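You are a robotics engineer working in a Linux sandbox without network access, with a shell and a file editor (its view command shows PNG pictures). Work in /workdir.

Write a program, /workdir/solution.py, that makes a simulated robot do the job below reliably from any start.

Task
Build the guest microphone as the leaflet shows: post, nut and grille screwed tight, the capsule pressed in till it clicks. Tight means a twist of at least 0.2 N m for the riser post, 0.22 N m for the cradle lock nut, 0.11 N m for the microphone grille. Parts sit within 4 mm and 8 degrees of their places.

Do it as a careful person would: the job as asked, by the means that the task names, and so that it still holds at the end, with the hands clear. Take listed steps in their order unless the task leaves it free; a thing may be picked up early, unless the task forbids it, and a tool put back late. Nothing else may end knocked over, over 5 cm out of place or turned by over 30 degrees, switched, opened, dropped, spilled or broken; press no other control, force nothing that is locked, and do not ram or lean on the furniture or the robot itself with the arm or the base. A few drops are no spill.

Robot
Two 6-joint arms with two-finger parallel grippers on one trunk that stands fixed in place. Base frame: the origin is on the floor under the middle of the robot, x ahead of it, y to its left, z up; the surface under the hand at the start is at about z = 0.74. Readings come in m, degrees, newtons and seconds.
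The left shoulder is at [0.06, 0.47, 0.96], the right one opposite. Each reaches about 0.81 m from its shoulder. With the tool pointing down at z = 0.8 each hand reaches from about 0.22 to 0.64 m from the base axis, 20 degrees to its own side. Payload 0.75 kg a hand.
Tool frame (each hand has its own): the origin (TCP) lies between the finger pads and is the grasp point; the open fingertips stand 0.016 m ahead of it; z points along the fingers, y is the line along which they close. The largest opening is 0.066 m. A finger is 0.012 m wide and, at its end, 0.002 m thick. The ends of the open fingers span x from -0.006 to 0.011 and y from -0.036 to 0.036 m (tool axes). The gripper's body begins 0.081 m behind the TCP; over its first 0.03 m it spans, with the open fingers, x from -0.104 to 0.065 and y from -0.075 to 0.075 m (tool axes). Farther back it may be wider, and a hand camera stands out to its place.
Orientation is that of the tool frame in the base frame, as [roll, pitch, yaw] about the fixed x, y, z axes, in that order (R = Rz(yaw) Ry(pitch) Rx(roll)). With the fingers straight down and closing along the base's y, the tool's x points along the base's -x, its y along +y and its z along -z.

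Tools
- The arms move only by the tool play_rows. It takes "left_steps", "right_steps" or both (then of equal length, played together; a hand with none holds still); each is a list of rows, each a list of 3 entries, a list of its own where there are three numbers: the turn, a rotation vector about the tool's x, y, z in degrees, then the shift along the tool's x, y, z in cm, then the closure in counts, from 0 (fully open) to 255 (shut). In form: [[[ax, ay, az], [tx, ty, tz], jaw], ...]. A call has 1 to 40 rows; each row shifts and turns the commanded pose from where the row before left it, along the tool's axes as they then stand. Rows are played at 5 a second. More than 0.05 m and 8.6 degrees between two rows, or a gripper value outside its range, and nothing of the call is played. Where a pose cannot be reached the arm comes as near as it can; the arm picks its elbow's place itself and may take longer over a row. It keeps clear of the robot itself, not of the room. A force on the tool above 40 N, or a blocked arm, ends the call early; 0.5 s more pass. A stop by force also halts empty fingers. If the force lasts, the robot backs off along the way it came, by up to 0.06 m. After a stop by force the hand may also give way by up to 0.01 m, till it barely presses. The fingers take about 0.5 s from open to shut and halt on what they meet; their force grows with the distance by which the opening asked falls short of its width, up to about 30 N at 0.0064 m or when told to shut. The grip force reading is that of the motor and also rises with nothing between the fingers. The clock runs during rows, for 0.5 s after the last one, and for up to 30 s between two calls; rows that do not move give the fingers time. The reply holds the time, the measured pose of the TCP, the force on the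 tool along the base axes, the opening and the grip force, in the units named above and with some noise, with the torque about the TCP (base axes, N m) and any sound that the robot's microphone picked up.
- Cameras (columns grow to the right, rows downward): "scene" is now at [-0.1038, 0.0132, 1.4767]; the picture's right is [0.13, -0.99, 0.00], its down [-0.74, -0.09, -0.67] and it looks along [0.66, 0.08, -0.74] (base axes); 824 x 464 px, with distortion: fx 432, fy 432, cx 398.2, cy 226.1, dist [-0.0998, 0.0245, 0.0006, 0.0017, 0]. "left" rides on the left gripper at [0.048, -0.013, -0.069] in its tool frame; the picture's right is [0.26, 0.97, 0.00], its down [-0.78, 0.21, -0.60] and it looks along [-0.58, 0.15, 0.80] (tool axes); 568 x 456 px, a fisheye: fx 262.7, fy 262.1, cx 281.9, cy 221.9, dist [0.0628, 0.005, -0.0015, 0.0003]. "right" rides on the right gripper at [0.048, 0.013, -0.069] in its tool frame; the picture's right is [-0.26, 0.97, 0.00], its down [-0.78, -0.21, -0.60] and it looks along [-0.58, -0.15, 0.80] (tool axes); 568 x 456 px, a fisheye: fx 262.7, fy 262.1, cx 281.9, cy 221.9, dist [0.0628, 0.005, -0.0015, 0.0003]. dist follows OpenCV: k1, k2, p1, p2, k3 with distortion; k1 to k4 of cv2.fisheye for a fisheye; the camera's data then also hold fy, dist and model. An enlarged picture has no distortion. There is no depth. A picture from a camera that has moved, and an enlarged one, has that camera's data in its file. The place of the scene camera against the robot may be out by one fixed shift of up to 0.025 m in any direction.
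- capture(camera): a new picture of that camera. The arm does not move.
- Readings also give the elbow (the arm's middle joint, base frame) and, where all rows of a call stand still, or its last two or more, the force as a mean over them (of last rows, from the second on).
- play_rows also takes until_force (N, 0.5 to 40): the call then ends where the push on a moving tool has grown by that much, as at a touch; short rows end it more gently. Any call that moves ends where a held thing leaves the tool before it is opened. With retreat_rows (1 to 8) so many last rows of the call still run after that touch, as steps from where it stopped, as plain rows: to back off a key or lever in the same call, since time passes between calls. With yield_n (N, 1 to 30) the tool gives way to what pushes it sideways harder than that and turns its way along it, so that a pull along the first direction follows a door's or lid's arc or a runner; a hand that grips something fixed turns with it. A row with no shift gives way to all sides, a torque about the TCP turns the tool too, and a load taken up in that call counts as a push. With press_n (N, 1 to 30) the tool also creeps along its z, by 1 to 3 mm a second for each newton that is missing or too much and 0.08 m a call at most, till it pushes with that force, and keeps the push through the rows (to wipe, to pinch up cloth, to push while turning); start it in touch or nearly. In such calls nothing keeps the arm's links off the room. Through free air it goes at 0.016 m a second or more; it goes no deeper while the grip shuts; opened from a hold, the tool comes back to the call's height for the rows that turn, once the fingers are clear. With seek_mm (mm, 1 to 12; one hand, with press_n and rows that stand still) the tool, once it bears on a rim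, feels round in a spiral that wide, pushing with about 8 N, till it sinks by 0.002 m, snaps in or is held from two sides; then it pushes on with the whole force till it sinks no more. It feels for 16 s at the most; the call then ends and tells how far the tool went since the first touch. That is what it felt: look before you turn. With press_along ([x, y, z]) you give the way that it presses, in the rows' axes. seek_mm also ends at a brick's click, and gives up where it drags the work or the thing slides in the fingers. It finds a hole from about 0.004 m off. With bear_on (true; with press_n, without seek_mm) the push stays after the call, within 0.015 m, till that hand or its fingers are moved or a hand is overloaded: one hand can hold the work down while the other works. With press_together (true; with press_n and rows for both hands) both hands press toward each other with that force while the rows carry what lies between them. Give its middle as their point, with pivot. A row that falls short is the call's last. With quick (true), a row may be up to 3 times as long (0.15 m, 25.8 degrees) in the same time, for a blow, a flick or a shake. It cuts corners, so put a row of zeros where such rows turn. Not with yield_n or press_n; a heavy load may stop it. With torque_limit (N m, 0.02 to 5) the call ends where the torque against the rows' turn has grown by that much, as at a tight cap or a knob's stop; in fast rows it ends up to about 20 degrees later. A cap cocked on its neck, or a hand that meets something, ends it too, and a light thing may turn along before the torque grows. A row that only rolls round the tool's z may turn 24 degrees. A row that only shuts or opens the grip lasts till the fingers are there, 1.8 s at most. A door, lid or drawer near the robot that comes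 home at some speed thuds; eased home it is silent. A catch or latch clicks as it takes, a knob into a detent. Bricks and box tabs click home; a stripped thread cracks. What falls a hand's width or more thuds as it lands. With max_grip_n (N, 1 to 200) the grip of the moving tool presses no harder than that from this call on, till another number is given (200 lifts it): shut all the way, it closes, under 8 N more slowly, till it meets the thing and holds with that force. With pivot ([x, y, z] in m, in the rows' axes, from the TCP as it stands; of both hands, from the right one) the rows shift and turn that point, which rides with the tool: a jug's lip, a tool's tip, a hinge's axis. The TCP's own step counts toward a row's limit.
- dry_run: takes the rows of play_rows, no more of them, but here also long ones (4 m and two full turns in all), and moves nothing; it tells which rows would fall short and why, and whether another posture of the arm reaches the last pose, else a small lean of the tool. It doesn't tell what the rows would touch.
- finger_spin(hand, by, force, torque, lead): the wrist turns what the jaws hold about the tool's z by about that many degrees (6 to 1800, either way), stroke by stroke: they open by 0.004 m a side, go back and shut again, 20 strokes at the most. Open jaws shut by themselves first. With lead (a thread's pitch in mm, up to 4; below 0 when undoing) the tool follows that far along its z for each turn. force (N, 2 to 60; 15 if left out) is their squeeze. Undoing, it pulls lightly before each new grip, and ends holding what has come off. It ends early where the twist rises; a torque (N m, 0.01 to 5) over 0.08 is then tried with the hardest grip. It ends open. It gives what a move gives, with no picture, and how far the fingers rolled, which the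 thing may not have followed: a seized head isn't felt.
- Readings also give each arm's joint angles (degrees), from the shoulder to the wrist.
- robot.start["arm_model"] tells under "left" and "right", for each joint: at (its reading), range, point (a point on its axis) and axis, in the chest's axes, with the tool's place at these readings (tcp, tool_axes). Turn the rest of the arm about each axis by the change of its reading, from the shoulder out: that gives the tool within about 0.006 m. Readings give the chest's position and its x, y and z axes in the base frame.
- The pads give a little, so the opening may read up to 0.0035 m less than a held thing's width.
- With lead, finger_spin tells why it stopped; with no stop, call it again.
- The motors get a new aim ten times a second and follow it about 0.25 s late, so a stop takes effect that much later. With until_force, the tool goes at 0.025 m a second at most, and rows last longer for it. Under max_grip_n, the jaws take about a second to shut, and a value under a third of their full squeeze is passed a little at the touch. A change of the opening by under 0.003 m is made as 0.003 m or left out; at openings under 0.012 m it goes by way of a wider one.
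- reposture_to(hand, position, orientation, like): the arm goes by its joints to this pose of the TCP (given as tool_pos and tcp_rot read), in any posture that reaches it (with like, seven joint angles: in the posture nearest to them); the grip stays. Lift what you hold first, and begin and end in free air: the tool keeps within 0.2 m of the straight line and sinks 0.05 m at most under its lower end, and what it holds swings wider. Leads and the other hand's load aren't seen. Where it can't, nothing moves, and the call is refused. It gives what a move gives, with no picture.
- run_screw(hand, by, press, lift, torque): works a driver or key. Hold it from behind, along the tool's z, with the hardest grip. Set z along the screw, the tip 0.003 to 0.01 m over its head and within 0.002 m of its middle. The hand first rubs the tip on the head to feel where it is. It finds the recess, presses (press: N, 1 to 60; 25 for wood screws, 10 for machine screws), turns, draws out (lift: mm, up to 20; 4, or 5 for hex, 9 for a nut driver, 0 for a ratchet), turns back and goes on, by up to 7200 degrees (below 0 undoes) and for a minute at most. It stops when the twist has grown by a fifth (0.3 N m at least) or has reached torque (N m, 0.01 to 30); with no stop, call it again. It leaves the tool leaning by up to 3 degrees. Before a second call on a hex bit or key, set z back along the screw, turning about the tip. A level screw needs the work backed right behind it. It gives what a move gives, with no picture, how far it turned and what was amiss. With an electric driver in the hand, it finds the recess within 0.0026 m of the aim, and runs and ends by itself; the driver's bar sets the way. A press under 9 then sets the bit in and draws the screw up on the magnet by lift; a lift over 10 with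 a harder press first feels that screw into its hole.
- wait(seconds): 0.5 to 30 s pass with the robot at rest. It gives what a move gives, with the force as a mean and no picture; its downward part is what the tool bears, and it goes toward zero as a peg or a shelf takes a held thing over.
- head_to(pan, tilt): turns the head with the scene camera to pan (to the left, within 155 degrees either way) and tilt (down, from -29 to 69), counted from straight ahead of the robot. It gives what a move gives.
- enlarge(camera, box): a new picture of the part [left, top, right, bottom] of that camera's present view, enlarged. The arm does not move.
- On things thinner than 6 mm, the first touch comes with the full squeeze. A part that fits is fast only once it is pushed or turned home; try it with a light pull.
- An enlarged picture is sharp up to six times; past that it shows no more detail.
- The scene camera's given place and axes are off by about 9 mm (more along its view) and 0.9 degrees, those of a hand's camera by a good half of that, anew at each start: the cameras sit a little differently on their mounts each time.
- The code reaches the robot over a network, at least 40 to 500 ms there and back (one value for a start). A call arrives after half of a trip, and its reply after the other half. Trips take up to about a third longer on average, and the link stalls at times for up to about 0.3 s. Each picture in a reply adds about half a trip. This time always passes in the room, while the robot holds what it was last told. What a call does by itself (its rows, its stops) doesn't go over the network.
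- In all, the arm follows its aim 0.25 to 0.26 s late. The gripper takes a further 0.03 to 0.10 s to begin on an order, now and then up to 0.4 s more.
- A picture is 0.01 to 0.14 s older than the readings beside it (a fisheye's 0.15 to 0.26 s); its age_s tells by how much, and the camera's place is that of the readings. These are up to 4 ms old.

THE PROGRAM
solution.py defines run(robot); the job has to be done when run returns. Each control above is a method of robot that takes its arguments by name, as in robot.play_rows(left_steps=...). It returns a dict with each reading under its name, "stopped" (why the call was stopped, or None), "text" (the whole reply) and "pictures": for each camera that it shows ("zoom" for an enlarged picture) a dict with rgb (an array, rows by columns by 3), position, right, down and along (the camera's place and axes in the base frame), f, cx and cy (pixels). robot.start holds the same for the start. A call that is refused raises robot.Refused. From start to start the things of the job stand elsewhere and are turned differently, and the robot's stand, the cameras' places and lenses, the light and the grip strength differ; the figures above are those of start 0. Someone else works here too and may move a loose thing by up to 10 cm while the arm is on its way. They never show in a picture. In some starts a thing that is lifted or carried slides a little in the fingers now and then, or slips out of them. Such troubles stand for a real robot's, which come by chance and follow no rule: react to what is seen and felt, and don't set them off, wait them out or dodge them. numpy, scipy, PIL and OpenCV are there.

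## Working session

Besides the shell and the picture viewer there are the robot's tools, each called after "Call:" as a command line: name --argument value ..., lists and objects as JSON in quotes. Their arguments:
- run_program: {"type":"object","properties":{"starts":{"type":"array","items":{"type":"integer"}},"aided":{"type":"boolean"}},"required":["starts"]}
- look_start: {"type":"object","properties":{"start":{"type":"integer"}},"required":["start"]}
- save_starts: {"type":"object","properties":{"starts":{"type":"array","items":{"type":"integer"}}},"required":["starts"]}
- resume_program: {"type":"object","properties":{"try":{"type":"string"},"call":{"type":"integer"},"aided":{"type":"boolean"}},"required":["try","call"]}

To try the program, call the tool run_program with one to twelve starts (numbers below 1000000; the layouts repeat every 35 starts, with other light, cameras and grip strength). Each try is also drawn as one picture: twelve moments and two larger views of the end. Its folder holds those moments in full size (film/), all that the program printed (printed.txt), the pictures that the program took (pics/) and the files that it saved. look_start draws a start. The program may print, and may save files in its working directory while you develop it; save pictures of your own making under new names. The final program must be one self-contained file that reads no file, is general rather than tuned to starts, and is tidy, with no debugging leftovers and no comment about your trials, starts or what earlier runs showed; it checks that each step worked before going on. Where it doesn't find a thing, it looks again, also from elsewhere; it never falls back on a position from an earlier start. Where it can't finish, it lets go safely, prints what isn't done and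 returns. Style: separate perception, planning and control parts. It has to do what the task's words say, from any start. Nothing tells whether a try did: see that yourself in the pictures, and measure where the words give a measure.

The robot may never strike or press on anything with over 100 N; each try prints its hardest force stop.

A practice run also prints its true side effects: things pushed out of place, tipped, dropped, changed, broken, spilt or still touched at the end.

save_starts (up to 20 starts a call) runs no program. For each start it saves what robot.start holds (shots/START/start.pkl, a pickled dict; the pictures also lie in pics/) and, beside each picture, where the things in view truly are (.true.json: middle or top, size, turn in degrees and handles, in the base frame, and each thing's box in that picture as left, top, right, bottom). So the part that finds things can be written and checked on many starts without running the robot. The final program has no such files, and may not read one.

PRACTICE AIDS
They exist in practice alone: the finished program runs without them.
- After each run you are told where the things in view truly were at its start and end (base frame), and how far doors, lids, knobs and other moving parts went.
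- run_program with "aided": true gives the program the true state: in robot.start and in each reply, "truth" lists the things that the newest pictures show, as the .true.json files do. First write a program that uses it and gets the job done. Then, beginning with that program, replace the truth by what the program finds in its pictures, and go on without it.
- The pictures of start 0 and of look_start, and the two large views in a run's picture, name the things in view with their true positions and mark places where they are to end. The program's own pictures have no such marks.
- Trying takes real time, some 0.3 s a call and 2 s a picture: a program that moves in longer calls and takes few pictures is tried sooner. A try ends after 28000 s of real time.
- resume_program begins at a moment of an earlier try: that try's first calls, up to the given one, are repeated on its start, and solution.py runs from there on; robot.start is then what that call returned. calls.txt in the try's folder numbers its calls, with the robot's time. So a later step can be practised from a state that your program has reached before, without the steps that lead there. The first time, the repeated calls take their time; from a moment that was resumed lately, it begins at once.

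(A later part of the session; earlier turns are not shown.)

```bash
cd /workdir; cat dev/src/d_vision.py dev/src/e_calibration.py dev/src/g_sight.py
```

```text
# =============================================================================
# Perception: pictures, and fitting shapes to their edges
# =============================================================================

def camera_pose(picture):
    axes = np.array([picture["right"], picture["down"], picture["along"]]).T
    return make_pose(picture["position"], Rotation.from_matrix(axes).as_matrix())


class View:
    """One picture with its lens. Pictures from one stand of a camera share a mount."""

    def __init__(self, picture, mount):
        self.mount, self.rgb = mount, picture["rgb"]
        self.model, self.dist = picture.get("model"), picture.get("dist")
        self.focal = np.array([picture["f"], picture.get("fy", picture["f"])])
        self.centre = np.array([picture["cx"], picture["cy"]]) - 0.5
        self.size = np.array(self.rgb.shape[1::-1])
        self.tone = cv2.GaussianBlur(self.rgb.astype(np.float32) + 25, (0, 0), 0.7)
        self.grain = float(np.median(np.linalg.norm(np.diff(np.log(self.tone[::4]), axis=1), axis=2)))
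        self.edge_maps = {}

    def project(self, points):
        x, y, z = np.moveaxis(apply(inverse(self.mount.pose), points), -1, 0)
        k = self.dist
        if self.model == "fisheye":
            off = np.hypot(x, y) + 1e-12
            t = np.arctan2(off, z)
            scale = t * np.polyval([k[3], k[2], k[1], k[0], 1], t * t) / off
            x, y = x * scale, y * scale
        else:
            x, y = x / np.maximum(z, 1e-4), y / np.maximum(z, 1e-4)
            if self.model == "radial":
                rr = np.minimum(x * x + y * y, 4.0)
                gain = np.polyval([k[4], k[1], k[0], 1], rr)
                x, y = (x * gain + 2 * k[2] * x * y + k[3] * (rr + 2 * x * x),
                        y * gain + 2 * k[3] * x * y + k[2] * (rr + 2 * y * y))
        return np.stack([x, y], axis=-1) * self.focal + self.centre

    def rays(self, pixels):
        """Unit directions in the world through the given pixels."""
        flat = ((np.reshape(pixels, (-1, 2)) - self.centre) / self.focal).astype(float)
        if self.model == "fisheye":
            seen = np.linalg.norm(flat, axis=1)
            t = seen.copy()
            for _ in range(8):
                t = seen / np.polyval([*self.dist[::-1], 1], t * t)
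            local = np.c_[unit(flat) * np.sin(t)[:, None], np.cos(t)]
        else:
            if self.model == "radial":
                flat = cv2.undistortPoints(flat[:, None], np.eye(3), np.asarray(self.dist, float))[:, 0]
            local = unit(np.c_[flat, np.ones(len(flat))])
        return local @ self.mount.pose[:3, :3].T

    def on_plane(self, pixels, height):
        rays = self.rays(pixels)
        return self.mount.place + rays * ((height - self.mount.place[2]) / np.minimum(rays[:, 2], -1e-3))[:, None]

    def shows(self, pixels, margin=3):
        inside = ((pixels > margin) & (pixels < self.size - 1 - margin)).all(axis=-1)
        if self.model == "fisheye":
            inside &= np.linalg.norm(pixels - self.centre, axis=-1) < 1.08 * self.focal[0]
        return inside

    def pixel_size(self, points):
        return np.linalg.norm(points - self.mount.place, axis=-1) / self.focal[0]

    def sample(self, image, pixels):
        return cv2.remap(image, pixels.astype(np.float32), None, cv2.INTER_LINEAR, borderMode=cv2.BORDER_REPLICATE)

    def clarity(self, strength):
        return strength ** 2 / (strength ** 2 + (0.015 + 2 * self.grain) ** 2)

    def edge_map(self, cell):
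        """For eight directions, how clearly an edge across it runs through each cell of pixels."""
        if cell not in self.edge_maps:
            gx, gy = (cv2.Sobel(np.log(self.tone), cv2.CV_32F, *d, scale=0.125) for d in ((1, 0), (0, 1)))
            xx, xy, yy = (cv2.transform(a * b, np.ones((1, 3))) for a, b in ((gx, gx), (gx, gy), (gy, gy)))
            along, across = cv2.GaussianBlur(xx - yy, (0, 0), 1), cv2.GaussianBlur(2 * xy, (0, 0), 1)
            strength = np.hypot(along, across) + 1e-9
            clear, maps = self.clarity(np.sqrt(strength) * 0.7), []
            for angle in np.arange(8) * np.pi / 4:
                match = (float(np.cos(angle)) * along + float(np.sin(angle)) * across) / strength
                wide = cv2.dilate(clear * np.maximum(match, 0) ** 2, np.ones((cell | 1, cell | 1)))
                maps.append(np.pad(cv2.GaussianBlur(wide[::cell, ::cell], (0, 0), 0.7), 1))
            self.edge_maps[cell] = np.array(maps)
        return self.edge_maps[cell]


class Outline:
    """The edge points of some bodies that a view should show."""

    def __init__(self, view, bodies, blockers, spacing):
        self.view, self.bodies = view, bodies
        eye, pieces = view.mount.place, []
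        for index, body in enumerate(bodies):
            local_eye = apply(inverse(body.pose), eye)
            step = min(spacing * view.pixel_size(body.middle), body.shape.radius / 5)
            for solid in body.shape.solids:
                points, tangents, weights, offsets = solid.outline(local_eye, step)
                turn = body.pose[:3, :3].T
                pieces.append(np.c_[apply(body.pose, points), tangents @ turn, offsets @ turn, weights,
                                    np.full(len(points), index)])
        rows = np.vstack(pieces)
        self.whole = rows[:, 9].sum()
        rows = rows[view.shows(view.project(rows[:, :3]))]
        for body in dict.fromkeys([*bodies, *blockers]):
            rays = rows[:, :3] + rows[:, 6:9] - eye
            rows = rows[body.depth(eye, rays) > 1 - 0.8 * MM / np.linalg.norm(rays, axis=1)]
        self.points, self.weights, self.owner = rows[:, :3], rows[:, 9], rows[:, 10].astype(int)
        self.pixels = view.project(self.points)
        self.by_shift = np.stack([(view.project(self.points + 1e-5 * e) - self.pixels) / 1e-5 for e in np.eye(3)], 2)
        self.along = unit(np.einsum("nij,nj->ni", self.by_shift, rows[:, 3:6]))
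        self.across = self.along[:, ::-1] * [1, -1]

    def flow(self, body):
        """How the pixels move with a twist of one of the bodies or of the camera's mount."""
        if body is self.view.mount:
            sign = -np.ones(len(self.points))
        else:
            sign = np.array([b is body for b in self.bodies], float)[self.owner]
        by_turn = np.radians(np.cross((self.points - body.place)[:, None], self.by_shift))
        return np.concatenate([self.by_shift, by_turn], axis=2) * sign[:, None, None]

    def edges(self, reach):
        """Offsets and clarity of the clearest picture edges across each point, within reach pixels."""
        steps = np.arange(-reach - 2, reach + 3.0)
        line = self.pixels[:, None] + steps[:, None] * self.across[:, None]
        tone = sum(self.view.sample(self.view.tone, line + k * self.along[:, None]) for k in (-1.5, 0, 1.5)) / 3
        slope = np.linalg.norm(tone[:, 2:] - tone[:, :-2], axis=2) / 2
        left, middle, right = slope[:, :-2], slope[:, 1:-1], slope[:, 2:]
        peaks = np.where((middle > left) & (middle >= right), middle, 0) / tone[:, 2:-2].mean(axis=2)
        offsets = steps[2:-2] + 0.5 * (left - right) / np.minimum(left - 2 * middle + right, -1e-6)
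        best = np.argsort(-peaks, axis=1)[:, :3]
        peaks = np.take_along_axis(peaks, best, 1)
        return np.take_along_axis(offsets, best, 1), self.view.clarity(peaks) * np.sqrt(peaks / (peaks[:, :1] + 1e-9))

    def slack(self):
        """How far in pixels a true edge may lie from the drawn one."""
        return np.hypot(0.6, 0.2 * MM / self.view.pixel_size(self.points))

    def support(self):
        """For each point, how well the picture bears it out (0 to 1)."""
        if len(self.points) == 0:
            return np.zeros(0)
        slack = 1.5 * self.slack()[:, None]
        offsets, clarity = self.edges(int(np.ceil(2 * slack.max())))
        return (clarity * np.exp(-0.5 * (offsets / slack) ** 2)).max(axis=1)

    def quality(self):
        return float(self.support() @ self.weights / (self.weights.sum() + 3))

    def scan(self, body, twists, cell):
        """How well the outline would lie on picture edges after each of many twists of the body."""
        maps = self.view.edge_map(cell)
        moved = (self.pixels[..., None] + self.flow(body) @ twists.T) / cell + 1.5
        column = moved[:, 0].clip(0, maps.shape[2] - 1).astype(int)
        row = moved[:, 1].clip(0, maps.shape[1] - 1).astype(int)
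        way = np.round(np.arctan2(self.across[:, 1], self.across[:, 0]) / (np.pi / 8)).astype(int) % 8
        return self.weights @ maps[way[:, None], row, column] / (self.weights.sum() + 3)


def fit(views, bodies, blockers, free, reach, spacing=5.0, priors=None):
    """Moves the free bodies and mounts till the outlines of the bodies lie on picture edges.

    free maps each to the spread of its pose about its prior, by default its present
    pose. reach is how far the outlines may be off at first. Returns the covariance
    of the free twists.
    """
    movers = list(free)
    priors = [(priors or {}).get(body, body.pose) for body in movers]
    stiffness = np.zeros((6 * len(movers),) * 2)
    for i, body in enumerate(movers):
        stiffness[6 * i:6 * i + 6, 6 * i:6 * i + 6] = information(free[body])
    normal, last = stiffness, False
    while not last:
        last = reach <= 0.6 * MM
        terms = []
        for view in views:
            outline = Outline(view, bodies, blockers, spacing)
            if len(outline.points):
                slack = outline.slack()
                width = np.maximum(slack, 0.5 * reach / view.pixel_size(outline.points)).clip(0, 25)
                offsets, clarity = outline.edges(int(np.ceil(2.2 * np.percentile(width, 90))))
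                flow = np.hstack([np.einsum("ni,nij->nj", outline.across, outline.flow(body)) for body in movers])
                terms.append((flow, offsets, clarity * outline.weights[:, None], slack, width))
        if not terms:
            break
        flow, offsets, clarity, slack, width = (np.concatenate(column) for column in zip(*terms))
        strayed = np.concatenate([twist_between(prior, body.pose) for prior, body in zip(priors, movers)])
        twist = np.zeros(len(strayed))
        for narrowing in (1, 0.85, 0.7, 0.55, 0.45):
            scale = np.maximum(slack, width * narrowing)[:, None]
            weights = clarity * np.exp(-0.5 * ((offsets - (flow @ twist)[:, None]) / scale) ** 2)
            pick = weights.argmax(axis=1)[:, None]
            weights = (np.take_along_axis(weights, pick, 1) / (2 * scale) ** 2)
            normal = stiffness + flow.T @ (flow * weights)
            twist = np.linalg.solve(normal, flow.T @ (np.take_along_axis(offsets, pick, 1) * weights)[:, 0]
                                    - stiffness @ strayed)
        for i, body in enumerate(movers):
            body.pose = nudged(body.pose, twist[6 * i:6 * i + 6])
        reach *= 0.45
    return np.linalg.inv(normal)


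def information(deviation):
    """The inverse covariance of a twist, from six standard deviations or from a covariance."""
    return np.diag(1 / np.maximum(deviation, 1e-6) ** 2) if np.ndim(deviation) == 1 else np.linalg.inv(deviation)


def twist_grid(*ranges):
    """All twists from (index, limit, step) ranges of their components."""
    axes = [np.arange(-int(limit / step), int(limit / step) + 1) * step for _, limit, step in ranges]
    twists = np.zeros((np.prod([len(axis) for axis in axes]), 6))
    twists[:, [index for index, _, _ in ranges]] = np.stack(np.meshgrid(*axes), axis=-1).reshape(-1, len(axes))
    return twists


def best_apart(scores, twists, apart, count):
    """The best few twists that differ from each other by at least the given twist."""
    scores, chosen = scores.copy(), []
    while len(chosen) < count and scores.max() > 0:
        chosen.append(scores.argmax())
        scores[(abs(twists - twists[chosen[-1]]) <= apart).all(axis=1)] = 0
    return chosen



def search(views, bodies, blockers, body, deviation, tries=5):
    """Finds one of the bodies, or the mount, anywhere within a wide spread. Returns the quality of the fit."""
    root = np.linalg.cholesky(np.linalg.inv(information(deviation)))
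    draws = np.random.default_rng(0).normal(size=(6000, 6)) @ root.T
    prior, view, found = body.pose, views[0], []
    outline = Outline(view, bodies, blockers, 10)
    if len(outline.points) < 5:
        return 0.0
    flow = outline.flow(body).reshape(-1, 6)
    metric = 2 * flow.T @ flow / len(flow)
    cell = int(np.clip(np.sqrt(np.trace(root.T @ metric @ root)) / 6, 2, 8))
    scores = outline.scan(body, 1.4 * draws, cell)
    while len(found) < tries and scores.max() > 0:
        twist = 1.4 * draws[scores.argmax()]
        apart = 1.4 * draws - twist
        scores[((apart @ metric) * apart).sum(axis=1) < (3 * cell) ** 2] = 0
        body.pose = nudged(prior, twist)
        near = Outline(view, bodies, blockers, 10)
        body.pose = nudged(body.pose, 0.3 * draws[near.scan(body, 0.3 * draws[:2000], max(2, cell // 2)).argmax()])
        reach = 2 * cell * np.median(view.pixel_size(outline.points))
        for share in (1, 0.4):
            fit(views, bodies, blockers, {body: deviation}, share * reach, 7, {body: prior})
        found.append((quality(views, bodies, blockers), body.pose))
    best, body.pose = max(found, key=lambda entry: entry[0], default=(0.0, prior))
    return best


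def quality(views, bodies, blockers):
    outlines = [Outline(view, bodies, blockers, 5) for view in views]
    return sum(o.support() @ o.weights for o in outlines) / (sum(o.weights.sum() for o in outlines) + 3)


# =============================================================================
# Perception: where a hand truly is
# =============================================================================

class Calibration:
    """How a hand truly lies against its readings, learnt from where its camera finds itself.

    The errors are the zeros of the six joints, a twist of the arm's base and a
    twist of the hand on the wrist.
    """

    SPREAD = np.r_[np.full(6, 2.0), spread(15, 0.6), spread(1.5, 0.4)]
    NOISE = np.diag(spread(0.3, 0.08) ** 2)

    def __init__(self, hand):
        self.hand, self.sightings = hand, []
        self.camera = np.eye(4)
        self.covariance = np.diag(self.SPREAD ** 2)
        self.adopt(np.zeros(18))

    def adopt(self, errors):
        self.errors = errors
        self.base = nudged(make_pose(shoulder(self.hand)), errors[6:12]) @ make_pose(-shoulder(self.hand))
        self.wrist = nudged(np.eye(4), HAND_IN_TOOL + errors[12:])

    def links(self, joints):
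        forearm, tool = links(self.hand, joints + self.errors[:6])
        return self.base @ forearm, self.base @ tool @ self.wrist

    def pose(self, joints):
        return self.links(joints)[1]

    def joints(self, pose):
        return tool_joints(self.hand, inverse(self.base) @ pose @ inverse(self.wrist)) - self.errors[:6]

    def slope(self, joints):
        """How the camera's pose changes with each error."""
        errors, before, columns = self.errors, self.pose(joints) @ self.camera, []
        for change in np.diag(0.01 * self.SPREAD):
            self.adopt(errors + change)
            columns.append(twist_between(before, self.pose(joints) @ self.camera) / change.sum())
        self.adopt(errors)
        return np.array(columns).T

    def doubt(self, joints):
        """The covariance of the camera's pose."""
        slope = self.slope(joints)
        return slope @ self.covariance @ slope.T + self.NOISE

    def learn(self, joints, camera, covariance):
        """Takes in one more sighting. Recent ones count the most, and those far off the rest hardly."""
        self.sightings.append((joints, camera, np.linalg.inv(covariance + self.NOISE), self.slope(joints)))
        del self.sightings[8:-24]
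        for round_ in range(4):
            normal = np.diag(self.SPREAD ** -2)
            pull = -normal @ self.errors
            for age, (joints, camera, certainty, slope) in enumerate(reversed(self.sightings)):
                miss = twist_between(self.pose(joints) @ self.camera, camera)
                weight = certainty / (1 + age / 3) / (1 + (round_ > 1) * miss @ certainty @ miss / 30)
                normal, pull = normal + slope.T @ weight @ slope, pull + slope.T @ weight @ miss
            self.adopt(self.errors + np.linalg.solve(normal, pull))
        self.covariance = np.linalg.inv(normal)


# =============================================================================
# Perception: the cameras
# =============================================================================

class Sight:
    """Takes pictures and keeps the world, the cameras' stands and the arms' calibrations true to them."""

    def __init__(self, robot, arms):
        self.robot, self.arms = robot, arms
        self.world = self.head = self.overview = None
        self.lenses = {hand: robot.start["pictures"][hand] for hand in arms}

    def blockers(self):
        return self.world.others("board") + [body for arm in self.arms.values() for body in arm.bodies()]

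    def find_board(self):
        """Pins the world to the board, and finds the true stand of the scene camera in it."""
        picture = self.robot.capture(camera="scene")["pictures"]["scene"]
        read = camera_pose(picture)
        self.head = Body("scene camera", None, read)
        self.overview = View(picture, self.head)
        middle = np.array([0.46, 0.03, BOARD_Z])
        self.world = World(middle)
        best = search([self.overview], self.world.firm(), [], self.head, spread([45, 45, 12], 0.7), 8)
        shift = (read[:3, 3] - self.head.place) * [1, 1, 0]
        self.world, self.head.pose = World(middle + shift), shifted(self.head.pose, shift)
        return best

    def enlarged(self, camera, whole, point, radius):
        """An enlarged view of a ball about a point."""
        aspect = whole.size / whole.size.min() if camera == "scene" else np.ones(2)
        half = np.clip(radius / whole.pixel_size(point), whole.size.min() / 12, whole.size.min() / 2.2) * aspect
        middle = np.clip(whole.project(point), half, whole.size - half)
        box = np.r_[middle - half, middle + half].round().astype(int).tolist()
        return View(self.robot.enlarge(camera=camera, box=box)["pictures"]["zoom"], whole.mount)

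    def from_head(self, point, radius):
        return self.enlarged("scene", self.overview, point, radius)

    def from_hand(self, arm, point=None, radius=None):
        """The whole picture of a hand's camera, or the enlargement of a ball about a point."""
        mount = Body(arm.hand + " camera", None, arm.pose @ arm.model.camera)
        if point is not None:
            return self.enlarged(arm.hand, View(self.lenses[arm.hand], mount), point, radius)
        return View(self.robot.capture(camera=arm.hand)["pictures"][arm.hand], mount)

    def find_camera(self, arm):
        """Measures where a camera sits on its hand, from the edges of the open fingers."""
        picture = self.robot.capture(camera=arm.hand)["pictures"][arm.hand]
        nominal = inverse(nudged(np.eye(4), HAND_IN_TOOL)) @ inverse(arm.tool) @ camera_pose(picture)
        whole = View(picture, Body("camera", None, nominal))
        views = [whole, self.enlarged(arm.hand, whole, np.array([0, 0, -0.005]), 0.05)]
        best = search(views, finger_bodies(np.eye(4), arm.gap), [], whole.mount, spread(4, 0.4))
        arm.model.camera = whole.mount.pose
        return best

    def locate(self, arm, view):
        """Finds from a picture where the arm's camera stands, and learns from it. Returns the quality."""
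        landmarks = [body for body in self.world.bodies.values() if body is not arm.held]
        doubt, expected = 4 * arm.model.doubt(arm.joints), view.mount.pose
        blockers = self.riders(arm, view.mount)
        reach = np.sqrt(doubt[:3, :3].trace() + doubt[3:, 3:].trace() * np.radians(0.2) ** 2)
        if reach > 6 * MM:
            search([view], landmarks, blockers, view.mount, doubt / 3)
        covariance = fit([view], landmarks, blockers, {view.mount: doubt}, np.clip(reach, 2 * MM, 4 * MM),
                         priors={view.mount: expected})
        best = quality([view], landmarks, blockers)
        if best > 0.35:
            arm.model.learn(arm.joints, view.mount.pose, covariance)
        return best

    def riders(self, arm, mount):
        """What hides things from a hand's camera; its own fingers and their load ride with it."""
        own = arm.bodies()[:2] + ([arm.held] if arm.held else [])
        other = [body for each in self.arms.values() if each is not arm for body in each.bodies()]
        return [Rider(body, mount) for body in own] + other


class Rider(Body):
    """A copy of a body that moves with another one."""

    def __init__(self, body, carrier):
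        self.name, self.shape, self.carrier = body.name, body.shape, carrier
        self.offset = inverse(carrier.pose) @ body.pose

    @property
    def pose(self):
        return self.carrier.pose @ self.offset
```

```bash
cd /workdir; cat dev/src/h_paths.py dev/src/i_grasps.py dev/src/k_arm.py
```

```text
# =============================================================================
# Planning: clearance and paths
# =============================================================================

class Room:
    """The obstacles of one arm, as clouds of points."""

    def __init__(self, world, arm, bodies):
        self.world, self.arm = world, arm
        bodies = [body for body in bodies if body.name != "board"]
        self.clouds = [apply(body.pose, body.shape.cloud) for body in bodies]
        self.clouds = [cloud[cloud[:, 2] > min(BOARD_Z, cloud[:, 2].max()) - MM] for cloud in self.clouds]
        self.middles = np.array([body.middle for body in bodies])
        self.radii = np.array([body.shape.radius for body in bodies])

    def gap_to(self, shape, pose, enough):
        """The clearance of a shape from the things, the surfaces and the bounds of the work space."""
        corners = apply(pose, shape.corners)
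        x, y, z = (corners - self.world["board"].place).T
        plate = np.maximum(corners[:, 0] - 0.19, corners[:, 2] - 0.87)
        clutter = np.maximum(np.maximum(y + 0.50, 0.02 - x), z - 0.08)
        least = min(enough, (corners[:, 2] - self.world.ground(corners, 8 * MM)).min() + 1.5 * MM,
                    0.61 - y.max(), 0.27 - x.max(), plate.min(), clutter.min())
        local = inverse(pose)
        near = np.flatnonzero(shape.distance(apply(local, self.middles)) - self.radii < least)
        if len(near):
            least = min(least, shape.distance(apply(local, np.vstack([self.clouds[k] for k in near]))).min())
        return least

    def clearance(self, joints, gap, enough=0.03, load=None):
        """The least clearance of the arm, counting the bulky links as larger than they are."""
        forearm, pose = self.arm.model.links(joints)
        least = self.gap_to(PALMS[self.arm.hand], pose, enough + 4 * MM) - 4 * MM
        pieces = [(body.shape, body.pose, 0) for body in finger_bodies(pose, gap)] + [(FOREARM, forearm, 10 * MM)]
        if load is not None:
            pieces.append((load.shape, pose @ load.pose, 0))
        for shape, at, extra in pieces:
            if least > 0:
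                least = self.gap_to(shape, at, least + extra) - extra
        return least

    def route(self, start, end, gap, load=None):
        """A path in the joints from start to end, over whatever stands between."""
        wanted = 0.03
        ends = [max(self.clearance(joints, gap, wanted, load), 0) for joints in (start, end)]
        options = []
        for first, last in sorted(itertools.product((0, 5, 10, 16, 24, 34), repeat=2), key=sum):
            path = [start, start - [0, first, 0, 0, 0, 0], end - [0, last, 0, 0, 0, 0], end]
            worst = 0.0
            for joints in densely(path):
                place = self.arm.model.pose(joints)[:3, 3]
                need = min(wanted, *(0.8 * free + 0.3 * np.linalg.norm(place - self.arm.model.pose(at)[:3, 3])
                                     for free, at in zip(ends, (start, end))))
                worst = min(worst, self.clearance(joints, gap, need, load) - need)
                if worst < -wanted:
                    break
            if worst > -0.5 * MM:
                return path[1:]
            options.append((worst, path[1:]))
        worst, path = max(options, key=lambda option: option[0])
        if worst < -0.6 * wanted:
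            raise Trouble(f"the {self.arm.hand} arm finds no clear way")
        return path


def densely(path):
    weights = np.array([1, 1, 1, 0.4, 0.5, 0.3])
    for a, b in zip(path, path[1:]):
        yield from np.linspace(a, b, int(abs((b - a) * weights).max() / 2) + 2)[1:]


# =============================================================================
# Planning: grasps and regrasps
# =============================================================================

HOVER = 0.035
LEANS = range(-155, 156, 10)


class Grasp:
    """One way to hold a part at a stand: the hand's pose in the part's frame, its opening and its cost."""

    def __init__(self, stand, arm, grip, pose, opening, cost):
        self.stand, self.arm, self.grip, self.pose, self.opening, self.cost = stand, arm, grip, pose, opening, cost


class Stand:
    """A pose of a part, which the hand comes down to from rise above, and the grasps that it allows."""

    def __init__(self, rooms, name, pose, rise=HOVER, cost=0.0, final=False):
        self.rooms, self.name, self.pose, self.rise, self.cost, self.final = rooms, name, pose, rise, cost, final
        self.known = {}

    def grasp(self, hand, kind):
        """The cheapest grasp of a kind, or None."""
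        if (hand, kind) not in self.known:
            self.known[hand, kind] = self.best_grasp(self.rooms[hand], *kind)
        return self.known[hand, kind]

    def best_grasp(self, room, grip, rank, lean, headings):
        if self.final and grip.makeshift:
            return None
        options = []
        for heading in headings:
            pose = grasp_pose(grip, rank, lean, heading)
            hand = self.pose @ pose
            if hand[2, 2] < -0.15 and abs(hand[2, 1]) < 0.4:
                stops = reachable(room.arm, hand, self.rise)
                if stops:
                    margin = min(joint_margin(joints) for joints in stops)
                    options.append((6 / (margin + 2) + 6 * hand[2, 1] ** 2 + 0.15 * rank + 0.5 * grip.makeshift,
                                    stops, pose))
        best = None
        for cost, stops, pose in sorted(options, key=lambda option: option[0]):
            if best and best.cost < cost + 0.35:
                break
            for spare, extra in ((11 * MM, 0), (6 * MM, 1)):
                opening, clearance = min(grip.width + spare, FULL_GAP), 0.015
                for joints in stops:
                    if clearance > 2 * MM:
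                        clearance = room.clearance(joints, opening, clearance)
                if clearance > 2 * MM:
                    total = cost + extra + 4 * MM / clearance
                    if not best or total < best.cost:
                        best = Grasp(self, room.arm, grip, pose, opening, total)
                if clearance > 2 * MM or clearance < -3 * MM:
                    break
        return best


@cache
def grasp_pose(grip, rank, lean, heading):
    return leaning([grip.x, 0, grip.heights[rank]], heading, lean) @ make_pose(-GRIP_POINT)


def grasp_kinds(name):
    """The grasps of a part, grouped into those that its symmetry makes alike."""
    return [(grip, rank, lean, headings) for grip in GRIPS[name] for rank in range(len(grip.heights)) for lean in LEANS
            for headings in ([(each,) for each in grip.headings] if name == "cradle" else [grip.headings])]


def reachable(arm, pose, rise):
    """The joint angles at a pose and above it, if the arm can come straight down to it."""
    stops = []
    for share in (0, 1, 0.4):
        stops.append(arm.model.joints(shifted(pose, share * rise * UP)))
        if joint_margin(stops[-1]) < 2 or abs(stops[-1] - stops[0]).max() > 50:
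            return None
    return stops


def free_spots(world, name, hand, count):
    """Places on the board with room about them, at an easy reach of a hand."""
    grid = twist_grid((0, 0.11, 0.015), (1, 0.35, 0.015))[:, :3] + world["board"].place
    cloud = np.vstack([apply(body.pose, body.shape.cloud[::3]) for body in world.others("board", name)])
    room = cKDTree(cloud[:, :2]).query(grid[:, :2])[0] - SHAPES[name].radius
    reach = np.linalg.norm((grid - shoulder(hand))[:, :2], axis=1)
    scores = np.where(room > 8 * MM, 1 + np.minimum(room, 0.05) / 0.05 - ((reach - 0.43) / 0.2) ** 2, 0)
    return grid[best_apart(scores, grid, 0.07, count)]


def side_stands(world, rooms, name):
    """Stands at which a part may be set down to take it anew."""
    stands = []
    for hand in SIDES:
        for spot in free_spots(world, name, hand, 2):
            for rest in resting_poses(name):
                upright, lying = rest[2, 2] > 0.99, abs(rest[2, 2]) < 0.5
                yaws = range(0, 360, 60) if lying or name == "cradle" else (0, 45) if name == "flag" else (0,)
                for yaw in yaws if upright or lying else ():
                    pose = make_pose(spot, rot_z(azimuth(spot - shoulder(hand)) + yaw)) @ rest
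                    stands.append(Stand({hand: rooms[hand]} if lying else rooms, name, pose, cost=2.0 + 0.5 * lying))
    return stands


def plan_move(start, goals, sides):
    """The first move of the cheapest way from a stand to one of the goals: the grasps at its two ends."""
    kinds, order = grasp_kinds(start.name), itertools.count()
    queue, done = [(0.0, next(order), 0.0, start, None, None)], set()
    while queue:
        _, _, spent, stand, target, first = heapq.heappop(queue)
        if target is None:
            if stand.final:
                return first
            if stand not in done:
                done.add(stand)
                for target in (*goals, *sides):
                    ahead = spent + target.cost + (1 if target.final else 2.5)
                    heapq.heappush(queue, (ahead, next(order), spent, stand, target, first))
        elif target not in done:
            move = cheapest_move(stand, target, kinds)
            if move:
                spent += move[0].cost + move[1].cost + target.cost
                heapq.heappush(queue, (spent + 1.5 * (not target.final), next(order), spent, target, None, first or move))
    return None


def cheapest_move(source, target, kinds):
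    """The cheapest grasp that two stands share, as it is at each."""
    lead = target if target.final else source
    best, least = None, np.inf
    options = [(lead.grasp(hand, kind), hand, kind) for hand in SIDES if hand in source.rooms and hand in target.rooms
               for kind in kinds]
    for grasp, hand, kind in sorted((option for option in options if option[0]), key=lambda option: option[0].cost):
        if grasp.cost + 0.7 > least:
            break
        move = source.grasp(hand, kind), target.grasp(hand, kind)
        if all(move) and move[0].cost + move[1].cost < least:
            best, least = move, move[0].cost + move[1].cost
    return best


# =============================================================================
# Control: one arm
# =============================================================================

class Trouble(Exception):
    """A step has not worked."""


class Arm:
    """Moves a hand to true poses, against the friction and the sag of its joints.

    A joint comes to rest short of its aim by a slowly changing bias, plus its
    play on the side that it last came from.
    """

    PLAY = np.array([0.08, 0.6, 0.18, 0.08, 0.1, 0.08])
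    STIFFNESS = np.array([43, 280, 227, 10.4, 37, 10.4])
    REVERSAL = np.array([0.05, 0.12, 0.08, 0.2, 0.12, 0.2])

    def __init__(self, robot, hand):
        self.robot, self.hand, self.model = robot, hand, Calibration(hand)
        self.read(robot.start)
        self.aim, self.bias, self.side = self.joints.copy(), np.zeros(6), np.zeros(6)
        self.jaw, self.held, self.in_hand = 0, None, None

    def read(self, reply):
        rotation = Rotation.from_euler("xyz", reply[self.hand + "_tcp_rot"], degrees=True).as_matrix()
        self.tool = make_pose(reply[self.hand + "_tool_pos"], rotation)
        self.joints = tool_joints(self.hand, self.tool)
        self.gap, self.squeeze = reply[self.hand + "_finger_gap"], reply[self.hand + "_finger_force"]
        self.force, self.moment = np.array(reply[self.hand + "_ft_force"]), np.array(reply[self.hand + "_moment"])

    @property
    def pose(self):
        return self.model.pose(self.joints)

    def play(self, aims, rest=1, **options):
        """Plays one row for each aim of the joints, then some rows at rest."""
        aims = [*aims, *[aims[-1] if len(aims) else self.aim] * rest]
        rows, last = [], self.aim
        for aim in aims:
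            count = int(np.ceil(self.stride(last, aim) / 1.1 + 1e-6))
            for share in np.arange(count):
                before, after = (last + (aim - last) * (share + k) / count for k in (0, 1))
                step = inverse(tool_pose(self.hand, before)) @ tool_pose(self.hand, after)
                rows.append(([vec_of(step[:3, :3]).tolist(), (100 * step[:3, 3]).tolist(), self.jaw], after))
            last = aim
        for first in range(0, len(rows), 40):
            steps, reached = zip(*rows[first:first + 40])
            reply = self.robot.play_rows(**{self.hand + "_steps": list(steps)}, **options)
            self.read(reply)
            self.aim = reached[-1]
            if reply["stopped"] or "out of reach" in reply["text"]:
                self.aim, self.bias, self.side = self.joints.copy(), np.zeros(6), np.zeros(6)
                raise Trouble(f"the {self.hand} arm was stopped: {reply['stopped'] or 'out of reach'}")
        return reply

    def stride(self, before, after):
        """The size of a step of the joints, in rows at full speed."""
        twist = twist_between(tool_pose(self.hand, before), tool_pose(self.hand, after))
        return max(np.linalg.norm(twist[:3]) / 0.04, np.linalg.norm(twist[3:]) / 7.5, abs(after - before).max() / 12)

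    def follow(self, path, speed=1.0, learn=1.0, rest=1, push=0.0, **options):
        """Goes along a path of joint angles, easing in and out.

        learn is the share of the miss at the end that is put down to bias. push
        is added to the aims, for pressing on something.
        """
        path = np.array([self.joints, *path])
        path = np.vstack([np.linspace(a, b, int(abs(b - a).max() / 5) + 2)[:-1] for a, b in zip(path, path[1:])]
                         + [path[-1]])
        along = np.cumsum([0] + [self.stride(a, b) + 1e-9 for a, b in zip(path, path[1:])])
        count = int(np.ceil(along[-1] / speed + 1))
        ramp = np.minimum(np.minimum(np.arange(count), np.arange(count)[::-1]) + 1, 2.5)
        marks = np.cumsum(ramp) / ramp.sum() * along[-1]
        aims, last = [], self.joints
        for joints in np.array([np.interp(marks, along, column) for column in path.T]).T:
            self.side = np.clip(self.side + (joints - last) / self.REVERSAL, -1, 1)
            aims.append(joints + self.bias + self.PLAY * self.side + push)
            last = joints
        reply = self.play(aims, rest, **options)
        self.bias = self.bias + learn * (path[-1] - self.joints)
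        return reply

    def effort(self, force, torque=(0, 0, 0), point=None):
        """By how much the aims must lead the joints for the hand to exert a force at a point, and a torque."""
        pose = self.pose
        point = pose[:3, 3] if point is None else point
        twists = np.array([twist_between(pose, self.model.pose(self.joints + step)) for step in 0.01 * np.eye(6)])
        turns = twists[:, 3:] / 0.01
        shifts = np.degrees(twists[:, :3] / 0.01) + np.cross(turns, point - pose[:3, 3])
        return np.degrees((shifts @ force + turns @ torque) / self.STIFFNESS)

    def line(self, start, end):
        """The joint angles along a straight move of the hand."""
        twist = twist_between(start, end)
        count = int(max(np.linalg.norm(twist[:3]) / 0.01, np.linalg.norm(twist[3:]) / 3)) + 1
        return [self.model.joints(nudged(start, twist * (k + 1) / count)) for k in range(count)]

    def glide(self, pose, speed=0.4, **options):
        return self.follow(self.line(self.pose, pose), speed, **options)

    def miss(self, pose, point=(0, 0, 0)):
        """How far a point of the hand lies off from where the pose has it: sideways, and in height."""
        off = apply(self.pose, point) - apply(pose, point)
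        return np.hypot(off[0], off[1]), off[2]

    def settle(self, pose, sideways=0.5 * MM, height=1.0 * MM, point=(0, 0, 0), tries=8):
        """Corrects the hand till it stands at the pose. Tells whether it does."""
        for _ in range(tries):
            off, above = self.miss(pose, point)
            if off < sideways and abs(above) < height:
                return True
            self.glide(pose, learn=0.6)
        return False

    def open(self, gap=FULL_GAP, rest=3):
        self.jaw = int(np.clip(255 * (1 - gap / FULL_GAP), 0, 255))
        if rest:
            self.play([], rest)

    def shut(self, force=200):
        self.jaw = 255
        self.play([], 5, max_grip_n=force)

    def bodies(self):
        """The hand and the forearm, as they stand."""
        forearm, pose = self.model.links(self.joints)
        return [*finger_bodies(pose, self.gap), Body("palm", PALMS[self.hand], pose), Body("forearm", FOREARM, forearm)]
```

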